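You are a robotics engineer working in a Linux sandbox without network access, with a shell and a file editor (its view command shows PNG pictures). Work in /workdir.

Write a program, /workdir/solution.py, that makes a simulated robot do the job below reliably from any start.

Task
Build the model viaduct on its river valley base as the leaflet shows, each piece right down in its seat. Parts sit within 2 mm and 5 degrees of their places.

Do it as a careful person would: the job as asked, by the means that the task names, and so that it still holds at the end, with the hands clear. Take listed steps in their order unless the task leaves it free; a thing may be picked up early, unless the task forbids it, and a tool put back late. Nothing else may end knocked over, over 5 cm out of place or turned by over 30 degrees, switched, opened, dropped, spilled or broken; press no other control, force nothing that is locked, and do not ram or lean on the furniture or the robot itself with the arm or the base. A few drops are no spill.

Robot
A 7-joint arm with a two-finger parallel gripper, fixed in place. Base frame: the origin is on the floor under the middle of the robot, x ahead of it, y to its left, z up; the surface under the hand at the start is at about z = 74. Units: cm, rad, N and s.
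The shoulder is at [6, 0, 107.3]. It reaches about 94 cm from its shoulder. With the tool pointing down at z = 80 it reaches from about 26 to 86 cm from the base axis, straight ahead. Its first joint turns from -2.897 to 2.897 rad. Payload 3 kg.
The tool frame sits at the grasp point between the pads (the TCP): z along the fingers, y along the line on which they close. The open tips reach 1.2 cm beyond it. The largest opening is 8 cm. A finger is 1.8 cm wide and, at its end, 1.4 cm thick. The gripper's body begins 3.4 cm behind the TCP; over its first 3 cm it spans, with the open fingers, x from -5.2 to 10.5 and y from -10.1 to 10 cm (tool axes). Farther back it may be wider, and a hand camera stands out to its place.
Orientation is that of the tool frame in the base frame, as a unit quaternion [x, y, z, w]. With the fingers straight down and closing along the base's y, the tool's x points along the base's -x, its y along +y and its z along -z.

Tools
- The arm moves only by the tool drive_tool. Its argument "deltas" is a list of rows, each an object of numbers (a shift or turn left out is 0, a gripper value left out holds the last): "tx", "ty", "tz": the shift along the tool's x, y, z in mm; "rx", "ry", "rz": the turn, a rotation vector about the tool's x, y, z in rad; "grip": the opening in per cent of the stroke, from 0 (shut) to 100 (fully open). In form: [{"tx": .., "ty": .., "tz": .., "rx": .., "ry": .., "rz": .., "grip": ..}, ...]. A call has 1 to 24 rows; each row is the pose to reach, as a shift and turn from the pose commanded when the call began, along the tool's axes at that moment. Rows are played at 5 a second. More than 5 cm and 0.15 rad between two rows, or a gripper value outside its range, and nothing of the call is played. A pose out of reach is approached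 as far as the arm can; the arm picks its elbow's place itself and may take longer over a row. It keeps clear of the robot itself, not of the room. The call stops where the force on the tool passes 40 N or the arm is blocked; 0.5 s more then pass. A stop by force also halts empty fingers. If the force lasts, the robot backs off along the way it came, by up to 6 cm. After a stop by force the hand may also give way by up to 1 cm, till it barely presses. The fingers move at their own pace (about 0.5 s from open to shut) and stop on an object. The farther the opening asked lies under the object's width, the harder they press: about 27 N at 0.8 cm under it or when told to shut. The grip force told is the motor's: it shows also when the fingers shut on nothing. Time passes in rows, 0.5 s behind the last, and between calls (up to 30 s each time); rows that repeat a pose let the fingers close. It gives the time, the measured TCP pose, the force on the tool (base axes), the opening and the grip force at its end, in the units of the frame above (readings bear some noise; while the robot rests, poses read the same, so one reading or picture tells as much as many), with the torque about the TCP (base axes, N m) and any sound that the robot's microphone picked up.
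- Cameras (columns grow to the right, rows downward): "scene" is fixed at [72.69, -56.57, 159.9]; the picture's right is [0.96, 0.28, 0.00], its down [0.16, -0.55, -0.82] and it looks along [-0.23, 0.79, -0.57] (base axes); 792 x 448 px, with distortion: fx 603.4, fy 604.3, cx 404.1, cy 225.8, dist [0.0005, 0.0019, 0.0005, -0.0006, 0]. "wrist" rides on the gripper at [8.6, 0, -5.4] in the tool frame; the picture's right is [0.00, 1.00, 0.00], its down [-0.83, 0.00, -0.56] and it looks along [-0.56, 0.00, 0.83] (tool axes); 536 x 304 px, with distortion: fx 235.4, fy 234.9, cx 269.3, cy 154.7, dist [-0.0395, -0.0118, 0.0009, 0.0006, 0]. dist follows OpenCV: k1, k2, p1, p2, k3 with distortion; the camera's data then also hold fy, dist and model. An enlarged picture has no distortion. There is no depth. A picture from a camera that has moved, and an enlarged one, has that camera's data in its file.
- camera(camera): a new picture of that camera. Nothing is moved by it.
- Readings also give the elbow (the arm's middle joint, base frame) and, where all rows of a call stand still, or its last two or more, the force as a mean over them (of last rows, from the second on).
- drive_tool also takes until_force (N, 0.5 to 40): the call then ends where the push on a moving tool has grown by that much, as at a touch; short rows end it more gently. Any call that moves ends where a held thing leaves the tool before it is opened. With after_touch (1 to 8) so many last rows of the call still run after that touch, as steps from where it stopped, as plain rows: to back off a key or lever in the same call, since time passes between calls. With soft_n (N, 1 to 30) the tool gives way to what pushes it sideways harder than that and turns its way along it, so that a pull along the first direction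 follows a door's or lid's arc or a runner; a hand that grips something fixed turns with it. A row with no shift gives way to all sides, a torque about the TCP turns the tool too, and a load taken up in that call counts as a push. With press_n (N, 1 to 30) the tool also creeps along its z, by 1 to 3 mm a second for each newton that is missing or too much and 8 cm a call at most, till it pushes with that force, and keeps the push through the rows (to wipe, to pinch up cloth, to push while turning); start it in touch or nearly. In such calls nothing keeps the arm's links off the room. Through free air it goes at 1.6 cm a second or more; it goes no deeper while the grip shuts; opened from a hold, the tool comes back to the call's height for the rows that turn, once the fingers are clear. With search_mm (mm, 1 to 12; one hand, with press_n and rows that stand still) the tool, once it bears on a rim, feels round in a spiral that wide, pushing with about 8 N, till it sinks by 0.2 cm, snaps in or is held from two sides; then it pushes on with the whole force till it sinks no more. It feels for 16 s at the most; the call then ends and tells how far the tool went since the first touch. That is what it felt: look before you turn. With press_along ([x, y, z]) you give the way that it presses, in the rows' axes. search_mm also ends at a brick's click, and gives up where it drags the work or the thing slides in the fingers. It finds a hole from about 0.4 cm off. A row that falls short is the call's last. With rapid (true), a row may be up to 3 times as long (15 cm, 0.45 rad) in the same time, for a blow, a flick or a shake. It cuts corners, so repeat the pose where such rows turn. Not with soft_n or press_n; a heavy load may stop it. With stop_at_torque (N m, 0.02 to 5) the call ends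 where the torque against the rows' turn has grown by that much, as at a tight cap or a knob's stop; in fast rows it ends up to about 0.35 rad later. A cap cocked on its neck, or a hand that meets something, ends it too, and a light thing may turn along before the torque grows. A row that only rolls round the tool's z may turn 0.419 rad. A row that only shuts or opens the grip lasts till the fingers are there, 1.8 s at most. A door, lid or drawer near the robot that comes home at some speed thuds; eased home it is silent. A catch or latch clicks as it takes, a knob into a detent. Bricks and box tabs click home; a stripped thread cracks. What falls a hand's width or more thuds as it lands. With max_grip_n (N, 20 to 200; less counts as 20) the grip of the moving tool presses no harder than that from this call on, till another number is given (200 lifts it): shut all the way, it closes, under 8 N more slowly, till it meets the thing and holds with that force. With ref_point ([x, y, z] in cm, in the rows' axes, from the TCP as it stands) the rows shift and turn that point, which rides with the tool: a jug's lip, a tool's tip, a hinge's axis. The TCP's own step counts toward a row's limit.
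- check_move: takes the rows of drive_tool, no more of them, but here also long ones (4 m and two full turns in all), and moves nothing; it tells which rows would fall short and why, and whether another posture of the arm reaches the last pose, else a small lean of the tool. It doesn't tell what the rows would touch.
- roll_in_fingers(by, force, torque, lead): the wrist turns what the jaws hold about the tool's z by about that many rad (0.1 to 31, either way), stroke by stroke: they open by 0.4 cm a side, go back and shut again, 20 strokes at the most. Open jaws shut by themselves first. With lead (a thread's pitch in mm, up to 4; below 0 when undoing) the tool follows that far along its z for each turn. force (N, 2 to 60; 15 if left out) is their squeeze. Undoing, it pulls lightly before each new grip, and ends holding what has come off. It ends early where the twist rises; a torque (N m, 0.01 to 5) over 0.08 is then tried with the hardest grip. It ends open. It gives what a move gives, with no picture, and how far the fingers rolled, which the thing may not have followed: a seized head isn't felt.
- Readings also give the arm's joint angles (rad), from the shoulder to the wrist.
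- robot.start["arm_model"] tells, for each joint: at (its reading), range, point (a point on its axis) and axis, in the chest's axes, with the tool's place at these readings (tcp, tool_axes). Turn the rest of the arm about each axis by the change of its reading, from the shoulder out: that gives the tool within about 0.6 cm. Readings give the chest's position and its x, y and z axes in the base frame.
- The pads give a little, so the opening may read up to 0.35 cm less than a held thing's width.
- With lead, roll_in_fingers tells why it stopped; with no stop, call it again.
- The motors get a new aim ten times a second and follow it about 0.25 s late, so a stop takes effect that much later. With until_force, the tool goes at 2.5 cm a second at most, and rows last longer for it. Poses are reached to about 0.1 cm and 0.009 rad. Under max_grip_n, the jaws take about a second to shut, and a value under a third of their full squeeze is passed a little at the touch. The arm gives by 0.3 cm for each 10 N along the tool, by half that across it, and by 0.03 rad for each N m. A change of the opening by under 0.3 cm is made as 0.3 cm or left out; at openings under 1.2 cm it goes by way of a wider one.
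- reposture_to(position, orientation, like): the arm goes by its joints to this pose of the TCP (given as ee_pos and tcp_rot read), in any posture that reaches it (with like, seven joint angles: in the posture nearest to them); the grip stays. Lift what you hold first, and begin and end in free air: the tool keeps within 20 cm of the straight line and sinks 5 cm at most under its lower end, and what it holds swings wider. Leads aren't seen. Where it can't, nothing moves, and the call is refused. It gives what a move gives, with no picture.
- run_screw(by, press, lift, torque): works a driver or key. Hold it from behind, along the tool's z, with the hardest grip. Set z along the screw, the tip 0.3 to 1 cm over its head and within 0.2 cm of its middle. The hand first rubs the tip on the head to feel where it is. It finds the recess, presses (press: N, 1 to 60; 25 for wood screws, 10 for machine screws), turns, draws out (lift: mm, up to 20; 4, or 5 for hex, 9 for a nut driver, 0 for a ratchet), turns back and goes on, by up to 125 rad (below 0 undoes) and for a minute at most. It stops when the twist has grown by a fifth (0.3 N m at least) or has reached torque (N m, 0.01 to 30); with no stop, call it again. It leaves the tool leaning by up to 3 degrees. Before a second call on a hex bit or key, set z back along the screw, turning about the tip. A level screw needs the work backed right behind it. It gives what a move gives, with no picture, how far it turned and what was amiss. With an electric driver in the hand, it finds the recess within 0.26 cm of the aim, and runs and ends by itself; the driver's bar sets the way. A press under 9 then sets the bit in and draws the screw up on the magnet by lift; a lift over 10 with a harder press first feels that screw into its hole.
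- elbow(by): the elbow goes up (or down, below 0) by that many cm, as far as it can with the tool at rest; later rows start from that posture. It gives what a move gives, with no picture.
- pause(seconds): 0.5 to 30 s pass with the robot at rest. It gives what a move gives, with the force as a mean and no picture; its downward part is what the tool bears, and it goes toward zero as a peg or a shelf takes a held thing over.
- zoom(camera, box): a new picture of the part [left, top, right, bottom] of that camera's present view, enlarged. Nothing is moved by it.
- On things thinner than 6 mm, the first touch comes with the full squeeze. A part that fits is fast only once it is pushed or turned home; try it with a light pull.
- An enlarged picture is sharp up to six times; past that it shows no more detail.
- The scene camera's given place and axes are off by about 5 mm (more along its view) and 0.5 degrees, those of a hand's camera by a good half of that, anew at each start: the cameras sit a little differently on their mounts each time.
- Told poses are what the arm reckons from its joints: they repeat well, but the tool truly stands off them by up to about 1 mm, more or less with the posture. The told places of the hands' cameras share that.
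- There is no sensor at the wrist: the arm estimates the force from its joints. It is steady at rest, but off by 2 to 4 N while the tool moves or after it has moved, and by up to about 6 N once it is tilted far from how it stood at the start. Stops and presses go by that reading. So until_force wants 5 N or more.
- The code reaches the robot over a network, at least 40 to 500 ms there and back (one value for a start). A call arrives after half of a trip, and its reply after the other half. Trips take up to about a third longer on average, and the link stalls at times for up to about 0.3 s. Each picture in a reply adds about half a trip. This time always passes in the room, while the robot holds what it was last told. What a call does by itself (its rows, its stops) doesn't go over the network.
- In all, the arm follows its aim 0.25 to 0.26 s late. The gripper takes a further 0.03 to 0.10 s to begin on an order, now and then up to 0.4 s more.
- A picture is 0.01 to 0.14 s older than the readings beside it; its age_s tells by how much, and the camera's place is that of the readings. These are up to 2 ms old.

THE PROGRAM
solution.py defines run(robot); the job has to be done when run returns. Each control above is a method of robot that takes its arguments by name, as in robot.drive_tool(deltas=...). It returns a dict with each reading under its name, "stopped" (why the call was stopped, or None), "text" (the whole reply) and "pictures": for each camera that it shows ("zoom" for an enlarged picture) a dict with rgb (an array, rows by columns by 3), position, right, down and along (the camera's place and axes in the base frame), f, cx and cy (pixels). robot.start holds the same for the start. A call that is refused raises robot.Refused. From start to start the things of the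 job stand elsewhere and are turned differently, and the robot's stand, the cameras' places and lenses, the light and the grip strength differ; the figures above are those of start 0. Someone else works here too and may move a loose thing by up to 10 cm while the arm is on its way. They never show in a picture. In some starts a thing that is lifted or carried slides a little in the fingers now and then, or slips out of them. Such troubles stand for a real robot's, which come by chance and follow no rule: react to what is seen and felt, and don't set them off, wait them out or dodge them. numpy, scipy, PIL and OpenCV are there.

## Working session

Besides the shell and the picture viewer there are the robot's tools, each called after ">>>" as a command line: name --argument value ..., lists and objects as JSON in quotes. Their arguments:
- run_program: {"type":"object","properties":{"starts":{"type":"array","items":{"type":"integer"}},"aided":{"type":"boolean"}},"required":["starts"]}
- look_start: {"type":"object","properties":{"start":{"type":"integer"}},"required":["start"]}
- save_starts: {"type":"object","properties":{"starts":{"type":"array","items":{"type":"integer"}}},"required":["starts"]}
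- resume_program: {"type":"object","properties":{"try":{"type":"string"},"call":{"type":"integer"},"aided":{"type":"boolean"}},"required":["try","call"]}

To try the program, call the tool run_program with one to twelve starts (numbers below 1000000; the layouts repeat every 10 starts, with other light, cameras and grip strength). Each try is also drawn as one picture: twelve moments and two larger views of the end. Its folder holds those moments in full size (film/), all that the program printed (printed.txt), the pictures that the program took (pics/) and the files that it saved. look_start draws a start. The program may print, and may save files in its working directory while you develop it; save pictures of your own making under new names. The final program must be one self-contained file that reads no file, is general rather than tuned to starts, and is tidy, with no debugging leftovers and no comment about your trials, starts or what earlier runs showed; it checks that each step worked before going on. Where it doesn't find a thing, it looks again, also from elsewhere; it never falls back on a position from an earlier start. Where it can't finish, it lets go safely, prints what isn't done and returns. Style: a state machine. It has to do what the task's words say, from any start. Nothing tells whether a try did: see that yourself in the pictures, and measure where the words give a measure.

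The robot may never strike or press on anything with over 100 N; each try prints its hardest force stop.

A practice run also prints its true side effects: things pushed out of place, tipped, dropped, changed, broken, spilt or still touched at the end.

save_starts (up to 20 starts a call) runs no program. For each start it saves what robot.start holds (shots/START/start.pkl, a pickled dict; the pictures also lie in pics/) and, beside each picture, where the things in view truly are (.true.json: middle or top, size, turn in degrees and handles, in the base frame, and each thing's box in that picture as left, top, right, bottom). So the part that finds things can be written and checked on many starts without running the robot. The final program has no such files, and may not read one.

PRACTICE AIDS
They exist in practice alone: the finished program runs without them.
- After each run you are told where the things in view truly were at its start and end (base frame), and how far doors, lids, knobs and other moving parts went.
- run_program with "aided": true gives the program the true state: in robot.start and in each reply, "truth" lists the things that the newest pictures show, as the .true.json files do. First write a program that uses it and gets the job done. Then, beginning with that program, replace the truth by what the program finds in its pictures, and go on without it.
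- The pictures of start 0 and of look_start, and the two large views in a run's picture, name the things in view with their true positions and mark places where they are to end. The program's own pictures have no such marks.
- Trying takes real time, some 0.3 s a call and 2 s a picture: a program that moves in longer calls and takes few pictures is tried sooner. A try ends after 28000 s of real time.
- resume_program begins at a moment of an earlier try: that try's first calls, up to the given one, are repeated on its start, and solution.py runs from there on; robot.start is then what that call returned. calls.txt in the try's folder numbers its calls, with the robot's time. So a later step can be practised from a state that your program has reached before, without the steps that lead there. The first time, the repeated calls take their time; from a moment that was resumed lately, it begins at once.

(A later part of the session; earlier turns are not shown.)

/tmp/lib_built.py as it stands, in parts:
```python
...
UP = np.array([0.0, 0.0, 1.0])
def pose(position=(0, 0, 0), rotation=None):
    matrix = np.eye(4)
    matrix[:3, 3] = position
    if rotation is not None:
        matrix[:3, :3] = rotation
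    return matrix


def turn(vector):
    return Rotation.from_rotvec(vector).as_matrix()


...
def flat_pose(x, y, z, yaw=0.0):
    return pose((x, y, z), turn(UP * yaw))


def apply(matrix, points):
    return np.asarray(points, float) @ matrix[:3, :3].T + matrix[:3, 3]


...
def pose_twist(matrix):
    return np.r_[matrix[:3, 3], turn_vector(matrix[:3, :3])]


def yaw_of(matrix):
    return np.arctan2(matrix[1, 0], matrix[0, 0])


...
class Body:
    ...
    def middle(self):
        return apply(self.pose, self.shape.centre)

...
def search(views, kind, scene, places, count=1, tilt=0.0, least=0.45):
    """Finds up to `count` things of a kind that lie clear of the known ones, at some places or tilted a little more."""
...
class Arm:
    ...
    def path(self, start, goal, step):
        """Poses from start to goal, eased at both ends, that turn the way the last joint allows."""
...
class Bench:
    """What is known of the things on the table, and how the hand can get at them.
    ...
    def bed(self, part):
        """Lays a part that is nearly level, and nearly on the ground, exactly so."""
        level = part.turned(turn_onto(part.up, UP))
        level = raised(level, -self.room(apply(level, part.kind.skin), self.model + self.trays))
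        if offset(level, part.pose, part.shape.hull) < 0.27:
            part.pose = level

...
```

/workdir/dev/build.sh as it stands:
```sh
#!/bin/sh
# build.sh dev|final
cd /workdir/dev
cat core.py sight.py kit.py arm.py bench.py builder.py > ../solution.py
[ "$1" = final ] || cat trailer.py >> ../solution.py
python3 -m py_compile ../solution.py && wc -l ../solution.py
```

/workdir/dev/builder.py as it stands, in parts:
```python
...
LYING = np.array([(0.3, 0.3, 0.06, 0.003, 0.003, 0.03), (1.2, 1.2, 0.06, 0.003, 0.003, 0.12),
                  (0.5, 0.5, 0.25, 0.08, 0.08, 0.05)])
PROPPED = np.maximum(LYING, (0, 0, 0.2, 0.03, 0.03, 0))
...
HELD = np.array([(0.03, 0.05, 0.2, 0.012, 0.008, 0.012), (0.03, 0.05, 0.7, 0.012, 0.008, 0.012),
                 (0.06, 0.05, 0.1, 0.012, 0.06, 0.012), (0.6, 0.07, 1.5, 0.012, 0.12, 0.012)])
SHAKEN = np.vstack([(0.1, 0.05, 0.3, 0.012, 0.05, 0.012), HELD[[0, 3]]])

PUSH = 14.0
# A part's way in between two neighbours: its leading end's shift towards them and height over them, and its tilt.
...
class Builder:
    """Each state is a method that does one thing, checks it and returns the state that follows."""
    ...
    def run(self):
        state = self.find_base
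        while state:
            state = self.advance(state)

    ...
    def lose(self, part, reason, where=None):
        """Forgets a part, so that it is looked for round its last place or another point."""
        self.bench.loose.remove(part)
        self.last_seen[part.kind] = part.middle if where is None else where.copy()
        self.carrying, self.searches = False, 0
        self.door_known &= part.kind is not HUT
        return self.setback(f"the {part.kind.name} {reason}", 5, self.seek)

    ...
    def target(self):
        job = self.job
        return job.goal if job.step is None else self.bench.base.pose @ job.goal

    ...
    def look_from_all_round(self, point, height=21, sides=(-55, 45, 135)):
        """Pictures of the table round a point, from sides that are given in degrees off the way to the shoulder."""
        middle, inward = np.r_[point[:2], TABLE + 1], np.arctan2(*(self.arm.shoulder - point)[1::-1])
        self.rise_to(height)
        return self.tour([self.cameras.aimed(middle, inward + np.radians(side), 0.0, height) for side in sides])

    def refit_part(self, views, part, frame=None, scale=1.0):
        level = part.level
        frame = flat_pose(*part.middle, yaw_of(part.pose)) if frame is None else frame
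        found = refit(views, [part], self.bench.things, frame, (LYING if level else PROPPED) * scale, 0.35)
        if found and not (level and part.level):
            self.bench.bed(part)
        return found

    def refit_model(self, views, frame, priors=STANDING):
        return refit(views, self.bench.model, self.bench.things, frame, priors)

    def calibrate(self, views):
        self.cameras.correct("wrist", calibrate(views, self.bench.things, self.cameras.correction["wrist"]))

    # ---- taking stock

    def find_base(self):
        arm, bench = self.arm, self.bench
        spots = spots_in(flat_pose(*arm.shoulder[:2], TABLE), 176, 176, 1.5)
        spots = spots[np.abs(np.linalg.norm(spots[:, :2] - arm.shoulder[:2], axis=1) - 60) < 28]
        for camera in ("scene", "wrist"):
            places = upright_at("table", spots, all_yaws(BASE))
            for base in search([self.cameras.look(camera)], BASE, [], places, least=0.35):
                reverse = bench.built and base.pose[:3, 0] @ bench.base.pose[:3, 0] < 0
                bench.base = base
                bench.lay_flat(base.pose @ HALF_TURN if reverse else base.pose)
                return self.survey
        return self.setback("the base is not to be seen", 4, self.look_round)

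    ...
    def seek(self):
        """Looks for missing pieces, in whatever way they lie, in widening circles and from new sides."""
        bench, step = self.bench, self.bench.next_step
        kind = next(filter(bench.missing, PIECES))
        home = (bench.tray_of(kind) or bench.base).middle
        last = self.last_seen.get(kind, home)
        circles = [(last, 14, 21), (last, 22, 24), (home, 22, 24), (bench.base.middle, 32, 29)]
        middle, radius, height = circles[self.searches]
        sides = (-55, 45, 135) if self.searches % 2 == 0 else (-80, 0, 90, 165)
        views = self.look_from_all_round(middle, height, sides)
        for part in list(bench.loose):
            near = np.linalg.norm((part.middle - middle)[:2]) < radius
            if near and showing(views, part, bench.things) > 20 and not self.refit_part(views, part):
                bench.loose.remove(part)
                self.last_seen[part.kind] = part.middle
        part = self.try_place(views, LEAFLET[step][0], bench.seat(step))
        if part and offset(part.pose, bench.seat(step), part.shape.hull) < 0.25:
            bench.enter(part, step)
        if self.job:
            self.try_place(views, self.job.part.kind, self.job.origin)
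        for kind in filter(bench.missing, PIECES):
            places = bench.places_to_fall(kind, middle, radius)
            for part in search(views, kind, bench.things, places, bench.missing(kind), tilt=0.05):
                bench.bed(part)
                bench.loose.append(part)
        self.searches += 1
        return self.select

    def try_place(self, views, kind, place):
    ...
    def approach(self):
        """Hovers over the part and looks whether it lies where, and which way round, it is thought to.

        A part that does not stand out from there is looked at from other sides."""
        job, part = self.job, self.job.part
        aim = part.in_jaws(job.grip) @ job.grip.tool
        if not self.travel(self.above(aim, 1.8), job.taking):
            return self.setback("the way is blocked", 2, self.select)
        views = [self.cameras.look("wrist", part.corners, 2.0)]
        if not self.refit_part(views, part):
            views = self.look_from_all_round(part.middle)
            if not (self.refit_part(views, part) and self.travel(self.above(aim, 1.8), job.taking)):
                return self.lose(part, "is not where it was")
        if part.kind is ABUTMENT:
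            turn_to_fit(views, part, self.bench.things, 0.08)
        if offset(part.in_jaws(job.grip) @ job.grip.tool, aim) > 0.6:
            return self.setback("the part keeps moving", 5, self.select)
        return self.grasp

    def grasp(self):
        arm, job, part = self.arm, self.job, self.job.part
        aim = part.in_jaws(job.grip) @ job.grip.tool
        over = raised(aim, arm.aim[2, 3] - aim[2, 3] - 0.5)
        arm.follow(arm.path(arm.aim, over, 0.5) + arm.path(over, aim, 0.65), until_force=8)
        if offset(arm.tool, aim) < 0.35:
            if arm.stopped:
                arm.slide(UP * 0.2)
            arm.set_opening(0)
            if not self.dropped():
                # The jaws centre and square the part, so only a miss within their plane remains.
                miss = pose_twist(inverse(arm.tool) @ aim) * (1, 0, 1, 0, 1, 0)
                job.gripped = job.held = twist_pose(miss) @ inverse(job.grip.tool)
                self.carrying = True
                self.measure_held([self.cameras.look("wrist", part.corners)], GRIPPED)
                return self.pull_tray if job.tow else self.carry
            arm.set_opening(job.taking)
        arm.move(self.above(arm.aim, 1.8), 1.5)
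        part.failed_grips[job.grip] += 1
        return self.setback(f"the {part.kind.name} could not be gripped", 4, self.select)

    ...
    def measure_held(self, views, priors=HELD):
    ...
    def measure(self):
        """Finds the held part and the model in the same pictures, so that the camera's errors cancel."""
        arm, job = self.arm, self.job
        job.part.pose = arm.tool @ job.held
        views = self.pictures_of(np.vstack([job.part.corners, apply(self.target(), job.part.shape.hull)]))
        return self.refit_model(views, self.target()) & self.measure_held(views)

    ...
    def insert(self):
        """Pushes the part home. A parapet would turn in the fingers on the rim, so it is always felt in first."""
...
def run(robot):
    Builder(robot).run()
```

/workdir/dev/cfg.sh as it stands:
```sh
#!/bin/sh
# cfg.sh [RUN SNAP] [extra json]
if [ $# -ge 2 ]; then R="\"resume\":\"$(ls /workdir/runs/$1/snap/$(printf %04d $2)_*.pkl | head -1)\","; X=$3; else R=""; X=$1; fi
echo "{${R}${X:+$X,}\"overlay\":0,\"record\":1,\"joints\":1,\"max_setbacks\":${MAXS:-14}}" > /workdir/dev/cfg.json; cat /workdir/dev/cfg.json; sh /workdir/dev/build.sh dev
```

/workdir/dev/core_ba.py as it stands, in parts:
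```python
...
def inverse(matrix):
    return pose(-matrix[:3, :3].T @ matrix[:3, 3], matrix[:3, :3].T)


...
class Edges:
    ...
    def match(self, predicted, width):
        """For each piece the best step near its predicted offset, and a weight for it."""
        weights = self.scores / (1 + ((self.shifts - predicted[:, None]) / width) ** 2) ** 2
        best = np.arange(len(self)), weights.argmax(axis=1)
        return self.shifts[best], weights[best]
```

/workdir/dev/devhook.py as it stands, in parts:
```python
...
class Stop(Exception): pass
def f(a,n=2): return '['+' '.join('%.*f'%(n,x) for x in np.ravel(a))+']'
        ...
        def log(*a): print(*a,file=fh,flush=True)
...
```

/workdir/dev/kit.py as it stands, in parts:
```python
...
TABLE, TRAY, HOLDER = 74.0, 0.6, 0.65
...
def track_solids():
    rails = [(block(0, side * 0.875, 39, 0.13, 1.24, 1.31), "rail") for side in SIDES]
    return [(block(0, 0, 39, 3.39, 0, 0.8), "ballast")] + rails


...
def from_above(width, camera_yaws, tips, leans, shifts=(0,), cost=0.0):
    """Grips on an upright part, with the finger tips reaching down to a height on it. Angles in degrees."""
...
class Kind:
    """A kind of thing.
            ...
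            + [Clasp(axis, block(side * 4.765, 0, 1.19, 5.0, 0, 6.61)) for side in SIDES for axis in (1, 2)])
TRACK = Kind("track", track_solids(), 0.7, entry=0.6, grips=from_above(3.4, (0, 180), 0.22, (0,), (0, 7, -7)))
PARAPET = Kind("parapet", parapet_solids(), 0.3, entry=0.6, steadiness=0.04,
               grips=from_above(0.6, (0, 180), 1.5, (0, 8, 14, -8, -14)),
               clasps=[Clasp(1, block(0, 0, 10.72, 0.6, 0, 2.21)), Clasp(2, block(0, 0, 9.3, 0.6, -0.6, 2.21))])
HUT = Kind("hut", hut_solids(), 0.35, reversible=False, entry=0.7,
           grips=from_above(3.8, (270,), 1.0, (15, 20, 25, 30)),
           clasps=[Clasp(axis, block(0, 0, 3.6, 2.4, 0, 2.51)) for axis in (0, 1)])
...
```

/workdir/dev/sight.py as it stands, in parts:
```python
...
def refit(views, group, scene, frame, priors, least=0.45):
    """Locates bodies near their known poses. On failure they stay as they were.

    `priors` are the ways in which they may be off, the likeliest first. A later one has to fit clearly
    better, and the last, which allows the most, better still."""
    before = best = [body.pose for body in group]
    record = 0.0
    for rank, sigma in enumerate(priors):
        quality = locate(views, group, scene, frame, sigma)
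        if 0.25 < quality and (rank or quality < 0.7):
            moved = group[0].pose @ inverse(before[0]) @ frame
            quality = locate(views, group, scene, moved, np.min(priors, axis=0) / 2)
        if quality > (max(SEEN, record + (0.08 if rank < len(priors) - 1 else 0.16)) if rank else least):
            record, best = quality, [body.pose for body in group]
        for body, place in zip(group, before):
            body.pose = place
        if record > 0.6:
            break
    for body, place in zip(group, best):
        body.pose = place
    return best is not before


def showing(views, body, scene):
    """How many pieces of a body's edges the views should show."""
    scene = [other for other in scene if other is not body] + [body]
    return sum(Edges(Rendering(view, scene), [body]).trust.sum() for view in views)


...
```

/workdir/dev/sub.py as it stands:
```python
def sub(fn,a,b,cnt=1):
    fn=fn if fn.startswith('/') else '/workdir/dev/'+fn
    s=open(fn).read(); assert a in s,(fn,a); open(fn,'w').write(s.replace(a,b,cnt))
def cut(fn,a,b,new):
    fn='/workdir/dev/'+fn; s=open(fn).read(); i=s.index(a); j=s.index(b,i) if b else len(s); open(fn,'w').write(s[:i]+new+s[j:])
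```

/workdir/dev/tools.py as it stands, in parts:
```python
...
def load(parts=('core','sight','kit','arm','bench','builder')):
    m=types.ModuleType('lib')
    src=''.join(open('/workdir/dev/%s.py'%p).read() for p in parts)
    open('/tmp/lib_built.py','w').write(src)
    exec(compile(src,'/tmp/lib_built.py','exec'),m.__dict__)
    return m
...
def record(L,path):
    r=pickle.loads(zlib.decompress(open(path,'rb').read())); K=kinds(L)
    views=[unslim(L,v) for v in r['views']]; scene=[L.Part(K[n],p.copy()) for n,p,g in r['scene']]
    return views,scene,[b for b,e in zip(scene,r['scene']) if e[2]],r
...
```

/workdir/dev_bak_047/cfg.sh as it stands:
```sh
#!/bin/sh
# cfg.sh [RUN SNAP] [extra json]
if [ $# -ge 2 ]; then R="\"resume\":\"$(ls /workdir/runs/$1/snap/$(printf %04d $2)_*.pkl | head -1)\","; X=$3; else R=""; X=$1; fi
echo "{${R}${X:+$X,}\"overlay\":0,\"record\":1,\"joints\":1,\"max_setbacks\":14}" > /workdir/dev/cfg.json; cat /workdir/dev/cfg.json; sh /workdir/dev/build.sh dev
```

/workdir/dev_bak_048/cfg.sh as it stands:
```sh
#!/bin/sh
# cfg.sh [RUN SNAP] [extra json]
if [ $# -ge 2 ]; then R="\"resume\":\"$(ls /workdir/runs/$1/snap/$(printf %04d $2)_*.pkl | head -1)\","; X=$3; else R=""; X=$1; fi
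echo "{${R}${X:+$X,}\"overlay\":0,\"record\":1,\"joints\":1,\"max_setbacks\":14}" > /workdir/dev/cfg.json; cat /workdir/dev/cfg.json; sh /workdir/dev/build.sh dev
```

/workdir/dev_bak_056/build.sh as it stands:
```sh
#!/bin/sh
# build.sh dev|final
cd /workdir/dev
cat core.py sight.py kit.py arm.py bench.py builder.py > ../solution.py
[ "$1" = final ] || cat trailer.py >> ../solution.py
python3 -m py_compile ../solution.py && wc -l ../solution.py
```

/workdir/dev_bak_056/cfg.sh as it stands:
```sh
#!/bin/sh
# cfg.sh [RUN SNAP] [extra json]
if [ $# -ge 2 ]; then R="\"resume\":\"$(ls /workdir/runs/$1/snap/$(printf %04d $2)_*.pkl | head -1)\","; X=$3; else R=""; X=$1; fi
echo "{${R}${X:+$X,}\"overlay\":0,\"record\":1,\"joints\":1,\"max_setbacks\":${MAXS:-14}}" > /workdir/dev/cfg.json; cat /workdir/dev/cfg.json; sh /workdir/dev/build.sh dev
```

```bash
cd /workdir; python3 dev/q.py 060_start150 "#422" 150 | cut -c1-140 | grep -v "L... base" | awk '/^(CARRY|ALIGN|INSERT|RELEASE|VERIFY|PASS)/{skip=1; print $1} /^(SELECT|APPROACH|GRASP|!!|SEEK|PUSH|SET_|SHIFT|PULL|BACK|LOOK)/{skip=0} !skip' | grep -v "^   #.*gap8.00" | head -48; python3 dev/q.py 060_start150 "#478" 30 | cut -c1-140; python3 - <<'E'
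import glob,re,numpy as np
qs=[]
for fn in glob.glob('/workdir/runs/0[456]*_start*/log.txt'):
    if '052_' in fn or '150' in fn or '048' in fn: continue
    on=False;b=0
    for l in open(fn):
        if l.startswith('APPROACH'): on='parapet' in l; b=0
        elif re.match('[A-Z!]',l) and not l.startswith(' '):
            if on and b: qs.append((b,fn.split('/')[3]))
            on=False
        elif on and 'parapet q=' in l: b=max(b,float(re.search(r'q=(\S+)',l).group(1)))
q=np.array([a for a,_ in qs]); print(len(q),np.percentile(q,[0,1,2,5,10,25,50,75])); print(sorted(qs)[:14])
E
```

```text
   #422 n=3  -> [48.10 33.38 80.76] yaw-45.2 lean39.8 F[0.0 0.1 1.0] gap1.30/0  
!! SETBACK the parapet could not be gripped
SELECT b14 
PUSH_FREE b14 
   #423 n=24  -> [47.60 31.65 81.45] yaw-133.0 lean6.4 F[1.4 -1.4 -0.9] gap0/17  
   #424 n=7  -> [47.53 31.33 80.37] yaw-150.0 lean0.2 F[0.3 -1.3 0.9] gap0/17  
   #425 n=7 uf8 -> [47.50 31.42 76.88] yaw-149.9 lean0.2 F[0.0 -0.6 0.2] gap0/18  
   #426 n=11 uf8 -> [46.06 33.95 76.91] yaw-150.0 lean0.2 F[0.7 -0.3 0.5] gap0/18 STOP row 9: the force on the tool changed by as much 
   #427 n=1  -> [46.25 33.59 76.90] yaw-149.9 lean0.2 F[0.3 -0.4 0.0] gap0/17  
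   #428 n=4  -> [46.23 33.57 80.40] yaw-149.9 lean0.2 F[-0.2 -0.4 -0.6] gap0/17  
!! SETBACK the parapet had to be pushed free
SEEK b14 
   #429 n=7  -> [46.23 33.56 95.01] yaw-149.9 lean0.1 F[0.5 -1.1 -0.1] gap0/17  
   L418 parapet q=0.61 d=[0 0.98 0.02] r=[0.0 0.0 0.1] (+3, best 0.61)
   S422
   search parapet spots=0 views=3: [41.58 39.46 75.28]135.7
SELECT b14 
APPROACH b14 parapet step 14 at [41.58 39.46 75.20] lean 0 open [2.4 2.4]
   #438 n=24  -> [41.10 39.60 96.04] yaw-52.5 lean0.3 F[0.3 -0.6 -0.1] gap2.40/0  
   #439 n=9  -> [41.64 39.52 80.41] yaw-44.3 lean0.2 F[0.5 -0.6 -0.7] gap2.40/0  
   L423 parapet q=0.55 d=[-0.02 -0.02 -0] r=[-0.0 0.0 -0.1] (+1, best 0.68)
GRASP b14 
   #441 n=7 uf8 -> [41.53 39.47 77.92] yaw-44.3 lean0.2 F[0.4 -1.3 1.2] gap2.40/0  
   #442 n=2  -> [41.53 39.46 77.93] yaw-44.3 lean0.2 F[0.3 -1.4 1.4] gap0.57/22  
   L425 parapet q=0.56 d=[0.01 0.03 0.01] r=[-0.0 0.0 0.1] (+3, best 0.56)
CARRY
ALIGN
INSERT
RELEASE
VERIFY
SELECT b15 
APPROACH b15 parapet step None at [45.80 40.23 75.24] lean 35 open [2.4 2.4]
   #458 n=10  -> [45.43 40.55 92.14] yaw-45.0 lean34.9 F[0.9 -1.3 0.4] gap2.45/0  
   L441 parapet q=0.28 d=[0 -0.05 0] r=[0.0 -0.0 0.2] (+3, best 0.86 after d=[-2.23 -0.06 0] r=[0.0 0.0 0.2])
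!! SETBACK the part keeps moving
SELECT b15 
APPROACH b15 parapet step None at [44.16 41.76 75.24] lean 0 open [2.4 2.4]
   #460 n=9  -> [44.25 41.80 90.61] yaw-44.4 lean0.1 F[-0.7 -1.0 0.5] gap2.45/0  
   L445 parapet q=0.75 d=[-0.09 0.02 -0.01] r=[0.0 -0.0 0.1]
GRASP b15 
   #462 n=24 uf8 -> [44.10 41.82 78.63] yaw-44.4 lean0.1 F[-0.1 -1.3 0.4] gap2.45/0  
   #463 n=5 uf8 -> [44.10 41.84 76.70] yaw-44.4 lean0.1 F[0.7 -0.8 1.3] gap2.45/0  
   #464 n=2  -> [44.11 41.85 76.71] yaw-44.4 lean0.1 F[1.6 -0.3 1.4] gap0.60/22  
   L446 parapet q=0.56 d=[-0.01 0.01 -0] r=[0.0 -0.1 0.0] (+3, best 0.56)
CARRY
SET_DOWN b15 
   L450 parapet q=0.64 d=[0 -0.01 -0.01] r=[-0.0 -0.0 -0.1] (+1, best 0.64)
   #469 n=6 uf8 -> [36.98 39.88 78.30] yaw-135.1 lean0.4 F[-0.7 -0.7 0.5] gap0.60/22  
212 [0.52   0.53   0.54   0.5855 0.61   0.69   0.73   0.77  ]
[(0.52, '043_start122'), (0.53, '043_start112'), (0.53, '043_start121'), (0.53, '060_start140'), (0.54, '043_start116'), (0.54, '057_start133'), (0.54, '060_start149'), (0.55, '057_start135'), (0.56, '057_start136'), (0.58, '040_start100'), (0.58, '040_start100'), (0.59, '057_start138'), (0.6, '040_start100'), (0.6, '043_start112')]Traceback (most recent call last):
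  File "/workdir/dev/q.py", line 5, in <module>
    i=next(k for k,l in enumerate(L) if key in l); out=[]; grp=[]
StopIteration
```

```bash
cd /workdir; python3 dev/q.py 060_start150 "#469" 50 | cut -c1-140 | grep -v "L... base"; echo ======; python3 dev/q.py 060_start143 "VERIFY  [built 9" 22 | cut -c1-140; echo =====; python3 dev/q.py 060_start144 "track slipped" 60 | cut -c1-140 | grep -v "^   #.*gap8.00" | head -40
```

```text
   #469 n=6 uf8 -> [36.98 39.88 78.30] yaw-135.1 lean0.4 F[-0.7 -0.7 0.5] gap0.60/22  
   #470 n=4 uf8 -> [37.02 39.89 77.35] yaw-135.2 lean0.4 F[-0.2 -1.4 0.0] gap0.60/22 STOP row 4: the force on the tool changed by as mu
SHIFT_GRIP b15 
   #471 n=2  -> [37.02 39.88 77.35] yaw-135.2 lean0.4 F[-0.1 -1.3 -0.5] gap1.20/0  
GRASP b15 
   #472 n=5 uf8 -> [36.96 39.81 77.89] yaw-135.2 lean0.1 F[0.6 -1.7 0.1] gap1.20/0  
   #473 n=2  -> [36.96 39.82 77.89] yaw-134.7 lean0.1 F[0.8 -1.7 0.5] gap0.57/22  
   L452 parapet q=0.39 d=[-0.04 0.01 -0.02] r=[-0.0 0.0 0.3] (+3, best 0.40)
CARRY b15 
   #475 n=3  -> [36.98 39.82 79.37] yaw-134.7 lean0.2 F[0.2 -0.9 0.4] gap0.57/22  
   #476 n=17  -> [45.22 58.35 96.24] yaw-51.3 lean0.2 F[0.4 -0.6 1.4] gap0.57/22  
ALIGN b15 
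   L460 parapet q=0.49 d=[0.01 0.02 0.26] r=[-0.2 -0.1 0.1] (+7, best 0.73 after d=[0.34 0 -0.59] r=[-0.0 -5.6 -0.2])
   #479 n=3 uf8 -> [44.94 58.56 96.19] yaw-51.4 lean5.3 F[0.8 0.4 0.1] gap0.57/22  
   L472 parapet q=0.66 d=[0 0 0.03] r=[-0.0 -0.1 -0.0] (+1, best 0.68)
   #482 n=6 uf9 -> [45.06 58.53 94.40] yaw-51.4 lean5.3 F[-0.2 -1.2 1.1] gap0.57/22  
   L478 parapet q=0.66 d=[0 0.01 0.04] r=[-0.0 -0.1 0.0] (+1, best 0.67)
PASS_BETWEEN b15 
   #485 n=14 uf10 -> [45.04 58.58 93.20] yaw-51.5 lean5.5 F[-0.7 -1.6 0.4] gap0.57/23  
   #486 n=2 uf9 -> [45.00 58.58 92.85] yaw-51.5 lean5.4 F[0.0 -1.3 0.1] gap0.57/22  
   L484 parapet q=0.49 d=[0 0.01 0.02] r=[0.0 -0.0 -0.3] (+7, best 0.56)
INSERT b15 
   #489 n=6 uf10 -> [45.07 58.65 92.21] yaw-51.5 lean5.3 F[-0.6 -3.9 5.9] gap0.55/22  
   #490 n=2 SPIRAL -> [44.98 58.68 92.18] yaw-50.0 lean5.6 F[4.1 -3.6 8.5] gap0.57/22  
BACK_OFF b15 
   #491 n=7  -> [44.71 58.74 97.02] yaw-50.2 lean5.5 F[-0.1 -2.8 -1.7] gap0.57/22  
!! SETBACK the parapet does not go down into its seat
LOOK_ASIDE b15 

======
VERIFY b9 
   #210 n=20  -> [35.42 71.01 96.27] yaw-137.5 lean11.4 F[1.5 -0.7 -1.4] gap5.17/0  
   L132 base q=0.72 d=[-0.07 0.01 -0.07] r=[0.0 -0.1 0.2]
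   L133 track q=0.38 d=[0.06 0.01 -0.01] r=[0.5 -0.1 -0.2] (+3, best 0.42)
   #213 n=11  -> [55.93 48.38 96.23] yaw-137.3 lean11.4 F[0.8 -1.2 0.4] gap5.17/0  
   L137 base q=0.64 d=[0.01 -0.09 -0.05] r=[0.0 0.0 0.0] (+1, best 0.64)
   L139 track q=0.32 d=[-0.04 0.05 -0.03] r=[0.7 0.0 0.0] (+3, best 0.34)
   #216 n=9  -> [56.08 48.32 96.22] yaw-97.7 lean11.2 F[0.4 -1.2 -0.9] gap5.17/0  
   L143 base q=0.69 d=[0.06 -0.02 -0.03] r=[0.0 0.1 -0.1] (+1, best 0.69)
   L145 track q=0.40 d=[0.03 0.07 -0.06] r=[0.3 -0.3 -0.1] (+3, best 0.40)
!! SETBACK the track has left its seat
SEEK b9 
   #219 n=1  -> [56.08 48.32 96.23] yaw-97.7 lean11.3 F[0.4 -1.3 -0.9] gap5.17/0  
   #220 n=2  -> [56.08 48.32 96.23] yaw-97.7 lean11.3 F[0.3 -1.2 -0.8] gap7.96/0  
   #221 n=23  -> [54.63 61.09 96.02] yaw11.4 lean0.1 F[0.4 -0.2 0.5] gap7.96/0  
   #223 n=18  -> [47.76 50.67 95.93] yaw-78.9 lean0.0 F[0.9 -1.0 -1.2] gap7.96/0  
   #225 n=20  -> [36.55 59.63 96.01] yaw-178.7 lean0.3 F[0.0 0.0 -0.4] gap7.96/0  
   L149 track q=0.61 d=[0.04 0.03 -0.03] r=[0.1 0.0 0.1] (+1, best 0.64)
SELECT b10 
APPROACH b10 parapet step 10 at [23.49 57.47 75.14] lean 0 open [2.4 2.4]
   #227 n=24  -> [23.90 57.53 95.97] yaw-50.1 lean0.3 F[-0.7 -0.8 -0.1] gap2.41/0  
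   #228 n=8  -> [23.47 57.42 80.31] yaw-46.5 lean0.1 F[-0.7 -0.2 0.2] gap2.41/0  
=====
!! SETBACK the track slipped out
SEEK b9 
   #207 n=4  -> [31.47 46.83 94.99] yaw-49.0 lean0.1 F[-1.8 3.5 1.4] gap0/22  
   #208 n=2  -> [31.47 46.85 94.98] yaw-49.0 lean0.1 F[-1.9 3.3 1.4] gap8.01/0  
   #209 n=14  -> [40.53 49.50 96.00] yaw16.3 lean0.2 F[-0.4 2.2 0.5] gap8.01/0  
   #211 n=18  -> [34.16 37.97 95.98] yaw-73.3 lean0.3 F[1.0 0.8 3.1] gap8.01/0  
   #213 n=20  -> [22.25 45.87 95.99] yaw-173.6 lean0.1 F[0.3 2.0 0.2] gap8.01/0  
   L135 parapet q=0.81 d=[0.03 0 0.02] r=[0.0 -0.0 0.0] (+1, best 0.87)
   L137 track q=0.01 d=[0 -0.12 -0.03] r=[0.1 -0.2 1.0] (+5, best 0.74 after d=[-0.07 0.81 -0.04] r=[2.9 0.1 -0.7])
SELECT b9 
   LOOSE track[28.6 44.4 75.2] lie0 up3
PUSH_FREE b9 
!! SETBACK no track can be taken
START_AFRESH b9 
SELECT b9 
   LOOSE track[28.6 44.4 75.2] lie0 up3
SURVEY b9 
   #215 n=3  -> [22.21 45.83 100.99] yaw-173.6 lean0.1 F[1.5 2.5 3.1] gap8.01/0  
   #216 n=2  -> [22.21 45.84 100.97] yaw-173.6 lean0.1 F[1.4 2.4 3.1] gap8.01/0  
   #217 n=12  -> [15.78 65.16 100.95] yaw-119.7 lean0.3 F[0.3 1.9 1.8] gap8.01/0  
   #219 n=12  -> [40.83 45.88 100.99] yaw-65.0 lean12.2 F[-2.7 1.0 2.3] gap8.01/0  
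   #221 n=21  -> [33.46 49.51 100.99] yaw-140.0 lean14.9 F[-0.7 1.5 2.7] gap8.01/0  
   #223 n=18  -> [38.45 52.38 100.95] yaw145.1 lean0.2 F[-2.0 0.6 1.3] gap8.01/0  
   #225 n=10  -> [38.67 28.04 101.04] yaw-179.8 lean12.1 F[-1.1 1.7 1.6] gap8.01/0  
   #227 n=19  -> [58.53 14.87 101.06] yaw-99.8 lean0.1 F[-1.0 1.8 0.3] gap8.01/0  
   L143 base q=0.77 d=[-0.07 0.03 -0.01] r=[0.1 0.0 -0.1]
   calibrate [-0.289 0.043 -0.155] [003 013 -024] rise 00
   L145 base q=0.77 d=[0 0 -0] r=[0.0 -0.0 -0.0]
   search masonry tray spots=0 views=6: [62.88 26.16 73.98]143.9 [10.63 79.67 73.98]117.3 [1.69 84.02 73.99]27.2
   search hut spots=0 views=6: [62.55 14.30 74.59]141.9
   search arch tray spots=0 views=6: [10.18 80.54 73.98]117.3 [0.78 83.58 73.99]27.2 [3.13 76.97 73.99]117.1
   search track tray spots=0 views=6: [31.13 46.45 73.97]131.1 [26.80 51.42 73.99]131.1 [34.92 42.09 73.99]131.2
   search track spots=0 views=6: [28.62 44.42 74.57]130.5
   search parapet spots=0 views=6: 
   search track spots=0 views=6: [28.63 44.43 74.57]-49.5
   search parapet spots=0 views=6: [32.00 47.27 75.19]-48.7 [22.81 57.80 75.17]-48.8 [34.70 49.64 75.20]-48.8 [25.53 60.15 75.17]-49.2 
   calibrate [-0.292 0.023 -0.183] [-001 015 -025] rise 00
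SELECT b9 
LOOK_AT_END b9 
   #229 n=18  -> [39.69 31.52 83.04] yaw-49.4 lean0.1 F[0.4 2.9 1.1] gap8.01/0  
```

```bash
cd /workdir; python3 - <<'E'
import sys; sys.path.insert(0,'dev')
from sub import *
sub('sight.py','''    """Locates bodies near their known poses. On failure they stay as they were.
''','''    """Locates bodies near their known poses and gives the quality. On failure that is 0, and they stay as they were.
''')
sub('sight.py','''    return best is not before
''','''    return record
''')
sub('builder.py','''        return self.refit_model(views, self.target()) & self.measure_held(views)''','''        return min(self.refit_model(views, self.target()), self.measure_held(views))''')
cut('builder.py','    def refit_part(self','    def refit_model(self','''    def refit_part(self, views, part, frame=None, scale=1.0):
        """Finds a loose part near its known pose and gives the quality. A parapet may lean over in its holder."""
        best, starts = (0.0, part.pose), [part.pose]
        if part.kind is PARAPET and part.lie == 0 and part.middle[2] < TABLE + 3:
            tongue = flat_pose(*apply(part.pose, -0.4 * UP), yaw_of(part.pose))
            starts += [tongue @ pose(rotation=turn((lean, 0, 0))) @ pose(0.4 * UP) for lean in LEANS]
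        for part.pose in starts:
            level, around = part.level, flat_pose(*part.middle, yaw_of(part.pose)) if frame is None else frame
            quality = refit(views, [part], self.bench.things, around, (LYING if level else PROPPED) * scale, 0.35)
            if quality > best[0] + 0.05:
                if not (level and part.level):
                    self.bench.bed(part)
                best = quality, part.pose
            if best[0] > 0.7:
                break
        part.pose = best[1]
        return best[0]

    def review(self, views, middle, radius):
        """Finds the loose parts round a point anew, and forgets those that should show but do not."""
        bench = self.bench
        for part in list(bench.loose):
            near = np.linalg.norm((part.middle - middle)[:2]) < radius
            if near and showing(views, part, bench.things) > 20 and not self.refit_part(views, part):
                bench.loose.remove(part)
                self.last_seen[part.kind] = part.middle

''')
sub('builder.py','''        for part in list(bench.loose):
            near = np.linalg.norm((part.middle - middle)[:2]) < radius
            if near and showing(views, part, bench.things) > 20 and not self.refit_part(views, part):
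                bench.loose.remove(part)
                self.last_seen[part.kind] = part.middle
        part = self.try_place''','''        self.review(views, middle, radius)
        part = self.try_place''')
sub('builder.py','''        self.searches += 1
        return self.select
''','''        self.searches, self.door_known = self.searches + 1, False
        return self.select

    def look_closer(self):
        """Finds a part that could not be gripped anew, and its neighbours too."""
        middle, self.searches = self.job.part.middle, 0
        self.review(self.look_from_all_round(middle), middle, 10)
        return self.select
''')
sub('builder.py','''        self.door_known &= part.kind is not HUT
''','')
sub('builder.py','''could not be gripped", 4, self.select)''','''could not be gripped", 4, self.look_closer)''')
sub('builder.py','''        if not self.refit_part(views, part):
            views = self.look_from_all_round(part.middle)''','''        if self.refit_part(views, part) < 0.45:
            views = self.look_from_all_round(part.middle)''')
sub('builder.py','''SHAKEN = np.vstack''','''LEANS = (-0.38, 0.38, 0.0)
SHAKEN = np.vstack''')
sub('builder.py','''LEANS = (-0.38, 0.38, 0.0)
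SHAKEN = np.vstack([(0.1, 0.05, 0.3, 0.012, 0.05, 0.012), HELD[[0, 3]]])
''','''SHAKEN = np.vstack([(0.1, 0.05, 0.3, 0.012, 0.05, 0.012), HELD[[0, 3]]])
HOLDER_LEANS = (-0.38, 0.38, 0.0)
''')
sub('builder.py','for lean in LEANS]','for lean in HOLDER_LEANS]')
sub('kit.py','''TRACK = Kind("track", track_solids(), 0.7, entry=0.6, grips=from_above(3.4, (0, 180), 0.22, (0,), (0, 7, -7)))''',
'''TRACK = Kind("track", track_solids(), 0.7, entry=0.6,
             grips=from_above(3.4, (0, 180), 0.22, (0,), np.linspace(-7.5, 7.5, 31)))''')
E
cat dev/sub.py; grep -n "refit(" dev/*.py | grep -v "^dev/core_ba" | cut -c1-160; grep -n "refit\b" dev/devhook.py
cat > /tmp/t2.py <<'E'
import sys,glob,re,time; sys.path.insert(0,'/workdir/dev')
import tools, numpy as np
from tools import f
L=tools.load()
class B: pass
def go(run,n):
    views,scene,group,r=tools.record(L,glob.glob('/workdir/runs/%s/dbg/%03d*.pkl'%(run,n))[0])
    p=group[0]; p0=p.pose.copy()
    b=B(); b.bench=L.Bench(None); b.bench.base=[s for s in scene if s.kind is L.BASE][0]
    b.bench.trays=[s for s in scene if s.kind in L.TRAYS]; b.bench.loose=[s for s in scene if s.kind in L.PIECES]
    qs=[]; orig=L.refit
    def rf(*a):
        q=orig(*a); qs.append('%.2f(%d)'%(q,np.degrees(L.pose_twist(L.inverse(L.flat_pose(0,0,0,L.yaw_of(p0)))@p.pose)[3]))); return q
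    L.refit=rf; t=time.time(); q=L.Builder.refit_part(b,views,p); L.refit=orig
    d=L.pose_twist(L.inverse(p0)@p.pose)
    print(run[-3:],n,len(views),' '.join(qs),'->',f(d[:3]),f(np.degrees(d[3:]),0),'%.1fs'%(time.time()-t))
if sys.argv[1]=='bad':
    for n in (124,130,136,145,211,217,218,255,262,295,302,315,321,370,409,412): go('060_start150',n)
else:
  for fn in sorted(glob.glob('/workdir/runs/057_start*/log.txt')+glob.glob('/workdir/runs/060_start14*/log.txt')):
    on=False
    for l in open(fn):
        if l.startswith('APPROACH'): on='parapet' in l; qs=[]
        elif on and l.startswith('GRASP'):
            on=False
            if max(q for q,_ in qs)<0.68 and glob.glob(fn[:-7]+'dbg/%03d*.pkl'%qs[0][1]): go(fn.split('/')[3],qs[0][1])
        elif on and 'parapet q=' in l: qs.append((float(re.search(r'q=(\S+)',l).group(1)),int(re.search(r'L(\d+)',l).group(1))))
E
python3 /tmp/t2.py bad; python3 /tmp/t2.py good
```

```text
def sub(fn,a,b,cnt=1):
    fn=fn if fn.startswith('/') else '/workdir/dev/'+fn
    s=open(fn).read(); assert a in s,(fn,a); open(fn,'w').write(s.replace(a,b,cnt))
def cut(fn,a,b,new):
    fn='/workdir/dev/'+fn; s=open(fn).read(); i=s.index(a); j=s.index(b,i) if b else len(s); open(fn,'w').write(s[:i]+new+s[j:])
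dev/builder.py:152:            quality = refit(views, [part], self.bench.things, around, (LYING if level else PROPPED) * scale, 0.35)
dev/builder.py:172:        return refit(views, self.bench.model, self.bench.things, frame, priors)
dev/builder.py:280:        if bench.missing(kind) and refit(views, [guess], bench.things, place, SEATED, SEEN):
dev/builder.py:407:        found = refit(views, [job.part], self.bench.things, arm.tool, priors, 0.35)
dev/builder.py:592:        if not refit(views, [part], bench.things, part.pose @ pose(patch.mean(axis=0)), SEATED, 0.35):
dev/hk_tray.py:21:    L.refit(views,[tray],bench.things,tray.pose,L.LYING)
dev/sight.py:153:def refit(views, group, scene, frame, priors, least=0.45):
150 124 3 0.00(0) 0.55(-20) 0.00(21) 0.00(0) -> [-0.03 0.40 0.10] [-21 -0 0] 2.6s
150 130 3 0.41(0) 0.53(-21) 0.00(21) 0.41(0) -> [0.07 0.33 0.02] [-22 0 -0] 2.5s
150 136 3 0.76(0) -> [-0.03 0.00 0.01] [0 0 -0] 0.1s
150 145 4 0.51(0) 0.77(-21) -> [0.00 -0.70 -0.05] [-21 -0 -0] 1.1s
150 211 1 0.40(0) 0.42(-22) 0.00(21) 0.40(0) -> [0.01 0.06 0.01] [-0 -0 -0] 0.5s
150 217 1 0.74(0) -> [-0.01 0.02 0.01] [-0 0 0] 0.0s
150 218 1 0.52(0) 0.51(-24) 0.00(21) 0.52(0) -> [0.01 0.09 -0.02] [-0 -0 -0] 0.6s
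150 255 1 0.37(0) 0.49(-19) 0.00(21) 0.37(0) -> [-0.01 0.30 -0.01] [-20 0 0] 0.5s
150 262 1 0.76(0) -> [0.05 0.15 0.01] [-1 -1 0] 0.1s
150 295 1 0.37(0) 0.59(-22) 0.00(21) 0.37(0) -> [0.05 0.17 -0.02] [-23 0 -0] 0.5s
150 302 1 0.41(0) 0.55(-23) 0.54(13) 0.41(0) -> [0.12 0.11 0.06] [-23 0 -0] 0.5s
150 315 3 0.45(0) 0.83(-21) -> [0.16 0.15 0.07] [-21 0 -0] 0.7s
150 321 1 0.42(0) 0.56(-22) 0.00(21) 0.42(0) -> [0.07 -0.77 0.13] [-22 0 -0] 0.5s
150 370 1 0.71(0) -> [0.02 0.42 0.01] [-0 -0 -0] 0.0s
150 409 1 0.00(0) 0.00(-21) 0.58(23) 0.00(0) -> [0.04 0.59 0.16] [24 0 -1] 0.4s
150 412 3 0.48(0) 0.53(-19) 0.81(21) -> [0.22 0.49 0.02] [22 -0 -0] 1.4s
132 217 1 0.65(0) 0.00(-21) 0.00(21) 0.65(0) -> [-0.09 -0.03 0.01] [-0 -0 0] 0.4s
132 325 1 0.61(0) 0.00(-21) 0.00(21) 0.61(0) -> [0.00 -0.05 0.01] [-0 0 -0] 0.3s
133 147 1 0.54(0) 0.00(-21) 0.00(21) 0.54(0) -> [0.05 -0.04 0.00] [-0 -0 -0] 0.6s
133 214 1 0.57(0) 0.00(-21) 0.00(21) 0.57(0) -> [0.06 -0.02 0.00] [-0 -0 -0] 0.6s
135 236 1 0.55(0) 0.00(-21) 0.00(21) 0.55(0) -> [0.06 -0.02 -0.01] [-0 -0 -0] 0.5s
136 223 1 0.55(0) 0.00(-21) 0.00(21) 0.55(0) -> [0.10 0.02 0.01] [-0 0 -0] 0.6s
137 237 1 0.61(0) 0.00(-21) 0.37(20) 0.61(0) -> [0.12 -0.06 0.02] [-0 0 -0] 0.3s
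138 175 1 0.45(0) 0.00(-21) 0.00(21) 0.45(0) -> [-0.11 0.13 -0.00] [-0 -0 0] 0.5s
138 208 1 0.50(0) 0.00(-21) 0.00(21) 0.50(0) -> [0.01 0.12 -0.00] [-0 -0 0] 0.4s
138 253 1 0.55(0) 0.00(-21) 0.00(21) 0.55(0) -> [-0.05 0.16 -0.00] [-0 -0 0] 0.5s
138 305 1 0.63(0) 0.00(-21) 0.00(21) 0.63(0) -> [-0.23 0.23 0.01] [-0 0 0] 0.3s
138 361 1 0.60(0) 0.00(-21) 0.00(21) 0.60(0) -> [-0.23 0.26 -0.00] [-0 -0 0] 0.4s
140 240 1 0.52(0) 0.00(-21) 0.00(21) 0.52(0) -> [0.02 0.02 0.02] [0 0 0] 0.5s
142 140 1 0.61(0) 0.00(-21) 0.35(20) 0.61(0) -> [0.01 0.00 0.00] [0 0 0] 0.3s
142 198 1 0.62(0) 0.00(-21) 0.00(21) 0.62(0) -> [-0.07 0.00 -0.02] [-0 -0 -0] 0.3s
142 234 1 0.63(0) 0.00(-21) 0.00(21) 0.63(0) -> [0.05 0.00 -0.02] [-0 -0 -0] 0.3s
142 276 1 0.62(0) 0.00(-21) 0.00(21) 0.63(0) -> [-0.02 -0.00 -0.00] [0 0 -0] 0.3s
142 316 1 0.64(0) 0.00(-21) 0.00(21) 0.64(0) -> [0.05 -0.01 0.01] [-0 -0 -0] 0.3s
147 299 1 0.56(0) 0.00(-21) 0.00(21) 0.56(0) -> [-0.01 -0.04 -0.01] [-0 0 -0] 0.6s
147 347 1 0.65(0) 0.00(-21) 0.00(21) 0.65(0) -> [0.06 -0.05 -0.01] [-0 0 0] 0.3s
148 297 1 0.60(0) 0.00(-21) 0.00(21) 0.60(0) -> [-0.24 0.40 0.00] [-0 -0 1] 0.4s
149 138 1 0.56(0) 0.00(-21) 0.00(21) 0.56(0) -> [0.02 -0.05 -0.00] [-0 -0 -0] 0.7s
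149 201 1 0.54(0) 0.00(-21) 0.00(21) 0.54(0) -> [-0.00 0.14 0.00] [-0 -0 -0] 0.5s
```

```bash
cd /workdir; ls runs/060_start150/snap | tr '\n' ' '; ls runs/060_start144/snap | tr '\n' ' '; grep -n "snap" dev/devhook.py | cut -c1-220; cat dev/snap.py
```

```text
0015_select.pkl 0023_align.pkl 0033_select.pkl 0040_align.pkl 0050_select.pkl 0057_align.pkl 0067_select.pkl 0074_align.pkl 0084_select.pkl 0091_align.pkl 0101_select.pkl 0116_select.pkl 0123_align.pkl 0135_select.pkl 0142_align.pkl 0153_select.pkl 0160_align.pkl 0174_select.pkl 0181_align.pkl 0198_select.pkl 0215_select.pkl 0225_select.pkl 0235_align.pkl 0254_select.pkl 0263_align.pkl 0281_select.pkl 0286_select.pkl 0290_select.pkl 0297_align.pkl 0309_select.pkl 0313_select.pkl 0317_select.pkl 0324_align.pkl 0335_select.pkl 0339_select.pkl 0343_select.pkl 0347_select.pkl 0351_select.pkl 0363_select.pkl 0370_align.pkl 0386_select.pkl 0393_align.pkl 0406_select.pkl 0422_select.pkl 0437_select.pkl 0445_align.pkl 0457_select.pkl 0459_select.pkl 0476_align.pkl 0015_select.pkl 0023_align.pkl 0033_select.pkl 0040_align.pkl 0050_select.pkl 0057_align.pkl 0067_select.pkl 0074_align.pkl 0084_select.pkl 0091_align.pkl 0101_select.pkl 0116_select.pkl 0123_align.pkl 0135_select.pkl 0142_align.pkl 0153_select.pkl 0160_align.pkl 0176_select.pkl 0183_align.pkl 0197_select.pkl 0214_select.pkl 0228_select.pkl 0237_align.pkl 0254_select.pkl 0262_align.pkl 0274_select.pkl 0281_align.pkl 0292_select.pkl 0299_align.pkl 0315_select.pkl 0322_align.pkl 0333_select.pkl 0340_align.pkl 0351_select.pkl 0358_align.pkl 0374_select.pkl 0377_select.pkl 0384_align.pkl 0394_select.pkl 1:"""dev-only logging: log.txt, overlays in dbg/, pickled views, state snapshots for resume"""
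11:        os.makedirs('dbg',exist_ok=True); os.makedirs('snap',exist_ok=True)
102:                if S.state in cfg.get('snap',['select','align']): dump((b.__dict__,S.state),'snap/%04d_%s.pkl'%(S.calls,S.state))
"""load a snapshot offline"""
import sys,io,zlib,pickle,glob,types
sys.path.insert(0,'/workdir/dev')
import tools,numpy as np
L=tools.load(); sys.modules['lib']=L
def snap(run,call):
    G=L.__dict__; statics={}
    for k in [v for v in G.values() if isinstance(v,L.Kind)]+list(L.TRAYS):
        statics['k'+k.name]=k; statics['s'+k.name]=k.shape
        for i,g in enumerate(k.grips): statics['g%s%d'%(k.name,i)]=g
    statics.update(top=L.TOP,finger=L.FINGER,palm=L.PALM,robot=None)
    for k,v in G.items():
        if isinstance(v,type) and v.__module__==L.Kind.__module__: statics['c'+k]=v
    class U(pickle.Unpickler):
        def persistent_load(s,k): return statics[k]
    path=glob.glob('/workdir/runs/%s/snap/%04d_*'%(run,call))[0]
    b=L.Builder.__new__(L.Builder); d,name=U(io.BytesIO(zlib.decompress(open(path,'rb').read()))).load(); b.__dict__.update(d)
    b.bench.__dict__.setdefault('pulled',False); b.bench.__dict__.setdefault('no_room',[])
    [p.__dict__.setdefault(k,v) for p in b.bench.things for k,v in dict(stopovers=0,tries=0,failed_grips=L.Counter()).items()]
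    return b
f=tools.f
```

```bash
cd /workdir; MAXS=12 sh dev/cfg.sh 060_start150 215 '"hook":"hk_home"'
```

```text
{"resume":"/workdir/runs/060_start150/snap/0215_select.pkl","hook":"hk_home","overlay":0,"record":1,"joints":1,"max_setbacks":12}
2177 ../solution.py
```

>>> resume_program --try "060_start150" --call 215

```text
start 150: the program ran to its end; ended at 906 s after 255 calls; force stops 0; side effects: none; picture: runs/061_start150/film.png
truly, at the start (base frame, cm): river valley base middle [45.3, 58.7, 76.2], turned -52.0 degrees; pier footing middle [53.0, 22.7, 76.1], turned -39.0 degrees; viaduct pier middle [61.0, 29.5, 77.6], turned -39.0 degrees; viaduct abutment middle [66.6, 37.8, 81.9], turned -39.0 degrees; pier footing middle [57.8, 18.8, 76.1], turned -39.0 degrees; viaduct pier middle [67.2, 24.5, 77.6], turned -39.0 degrees; viaduct abutment middle [73.8, 32.0, 81.9], turned -39.0 degrees; viaduct arch middle [4.5, 73.5, 77.9], turned -59.0 degrees; viaduct arch middle [13.5, 78.8, 77.9], turned -59.0 degrees; viaduct arch middle [22.4, 84.1, 77.9], turned -59.0 degrees; ballasted track middle [29.0, 43.1, 75.2], turned -45.0 degrees; brick parapet middle [22.8, 56.7, 76.0], turned -45.0 degrees; brick parapet middle [32.7, 46.8, 76.0], turned -45.0 degrees; brick parapet middle [42.6, 36.9, 76.0], turned -45.0 degrees; brick parapet middle [25.3, 59.3, 76.0], turned -45.0 degrees; brick parapet middle [35.2, 49.4, 76.0], turned -45.0 degrees
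truly, at the end (base frame, cm): river valley base middle [45.3, 58.7, 76.2], turned -52.0 degrees; pier footing middle [43.5, 64.2, 76.9], turned -52.0 degrees; viaduct pier middle [43.6, 64.2, 80.6], turned -52.0 degrees; viaduct abutment middle [36.1, 73.5, 84.9], turned 128.0 degrees; pier footing middle [50.2, 55.7, 76.9], turned -52.0 degrees; viaduct pier middle [50.2, 55.7, 80.6], turned -51.0 degrees; viaduct abutment middle [57.6, 46.3, 84.9], turned -51.0 degrees; viaduct arch middle [40.2, 68.4, 86.4], turned -52.0 degrees; viaduct arch middle [53.6, 51.4, 86.4], turned -51.0 degrees; viaduct arch middle [46.9, 59.9, 86.4], turned -52.0 degrees; ballasted track middle [46.9, 59.9, 90.3], turned -52.0 degrees; brick parapet middle [55.4, 52.8, 90.5], turned -51.0 degrees; brick parapet middle [51.8, 50.0, 90.5], turned -51.0 degrees; brick parapet middle [48.7, 61.3, 90.5], turned -52.0 degrees; brick parapet middle [42.0, 69.8, 90.5], turned -51.0 degrees; brick parapet middle [38.4, 66.9, 90.5], turned -52.0 degrees
The viaduct is built.
built 17 calls 470 clock 906 real 841 9:the track does not go down into its seat; 15:no parapet can be taken
```

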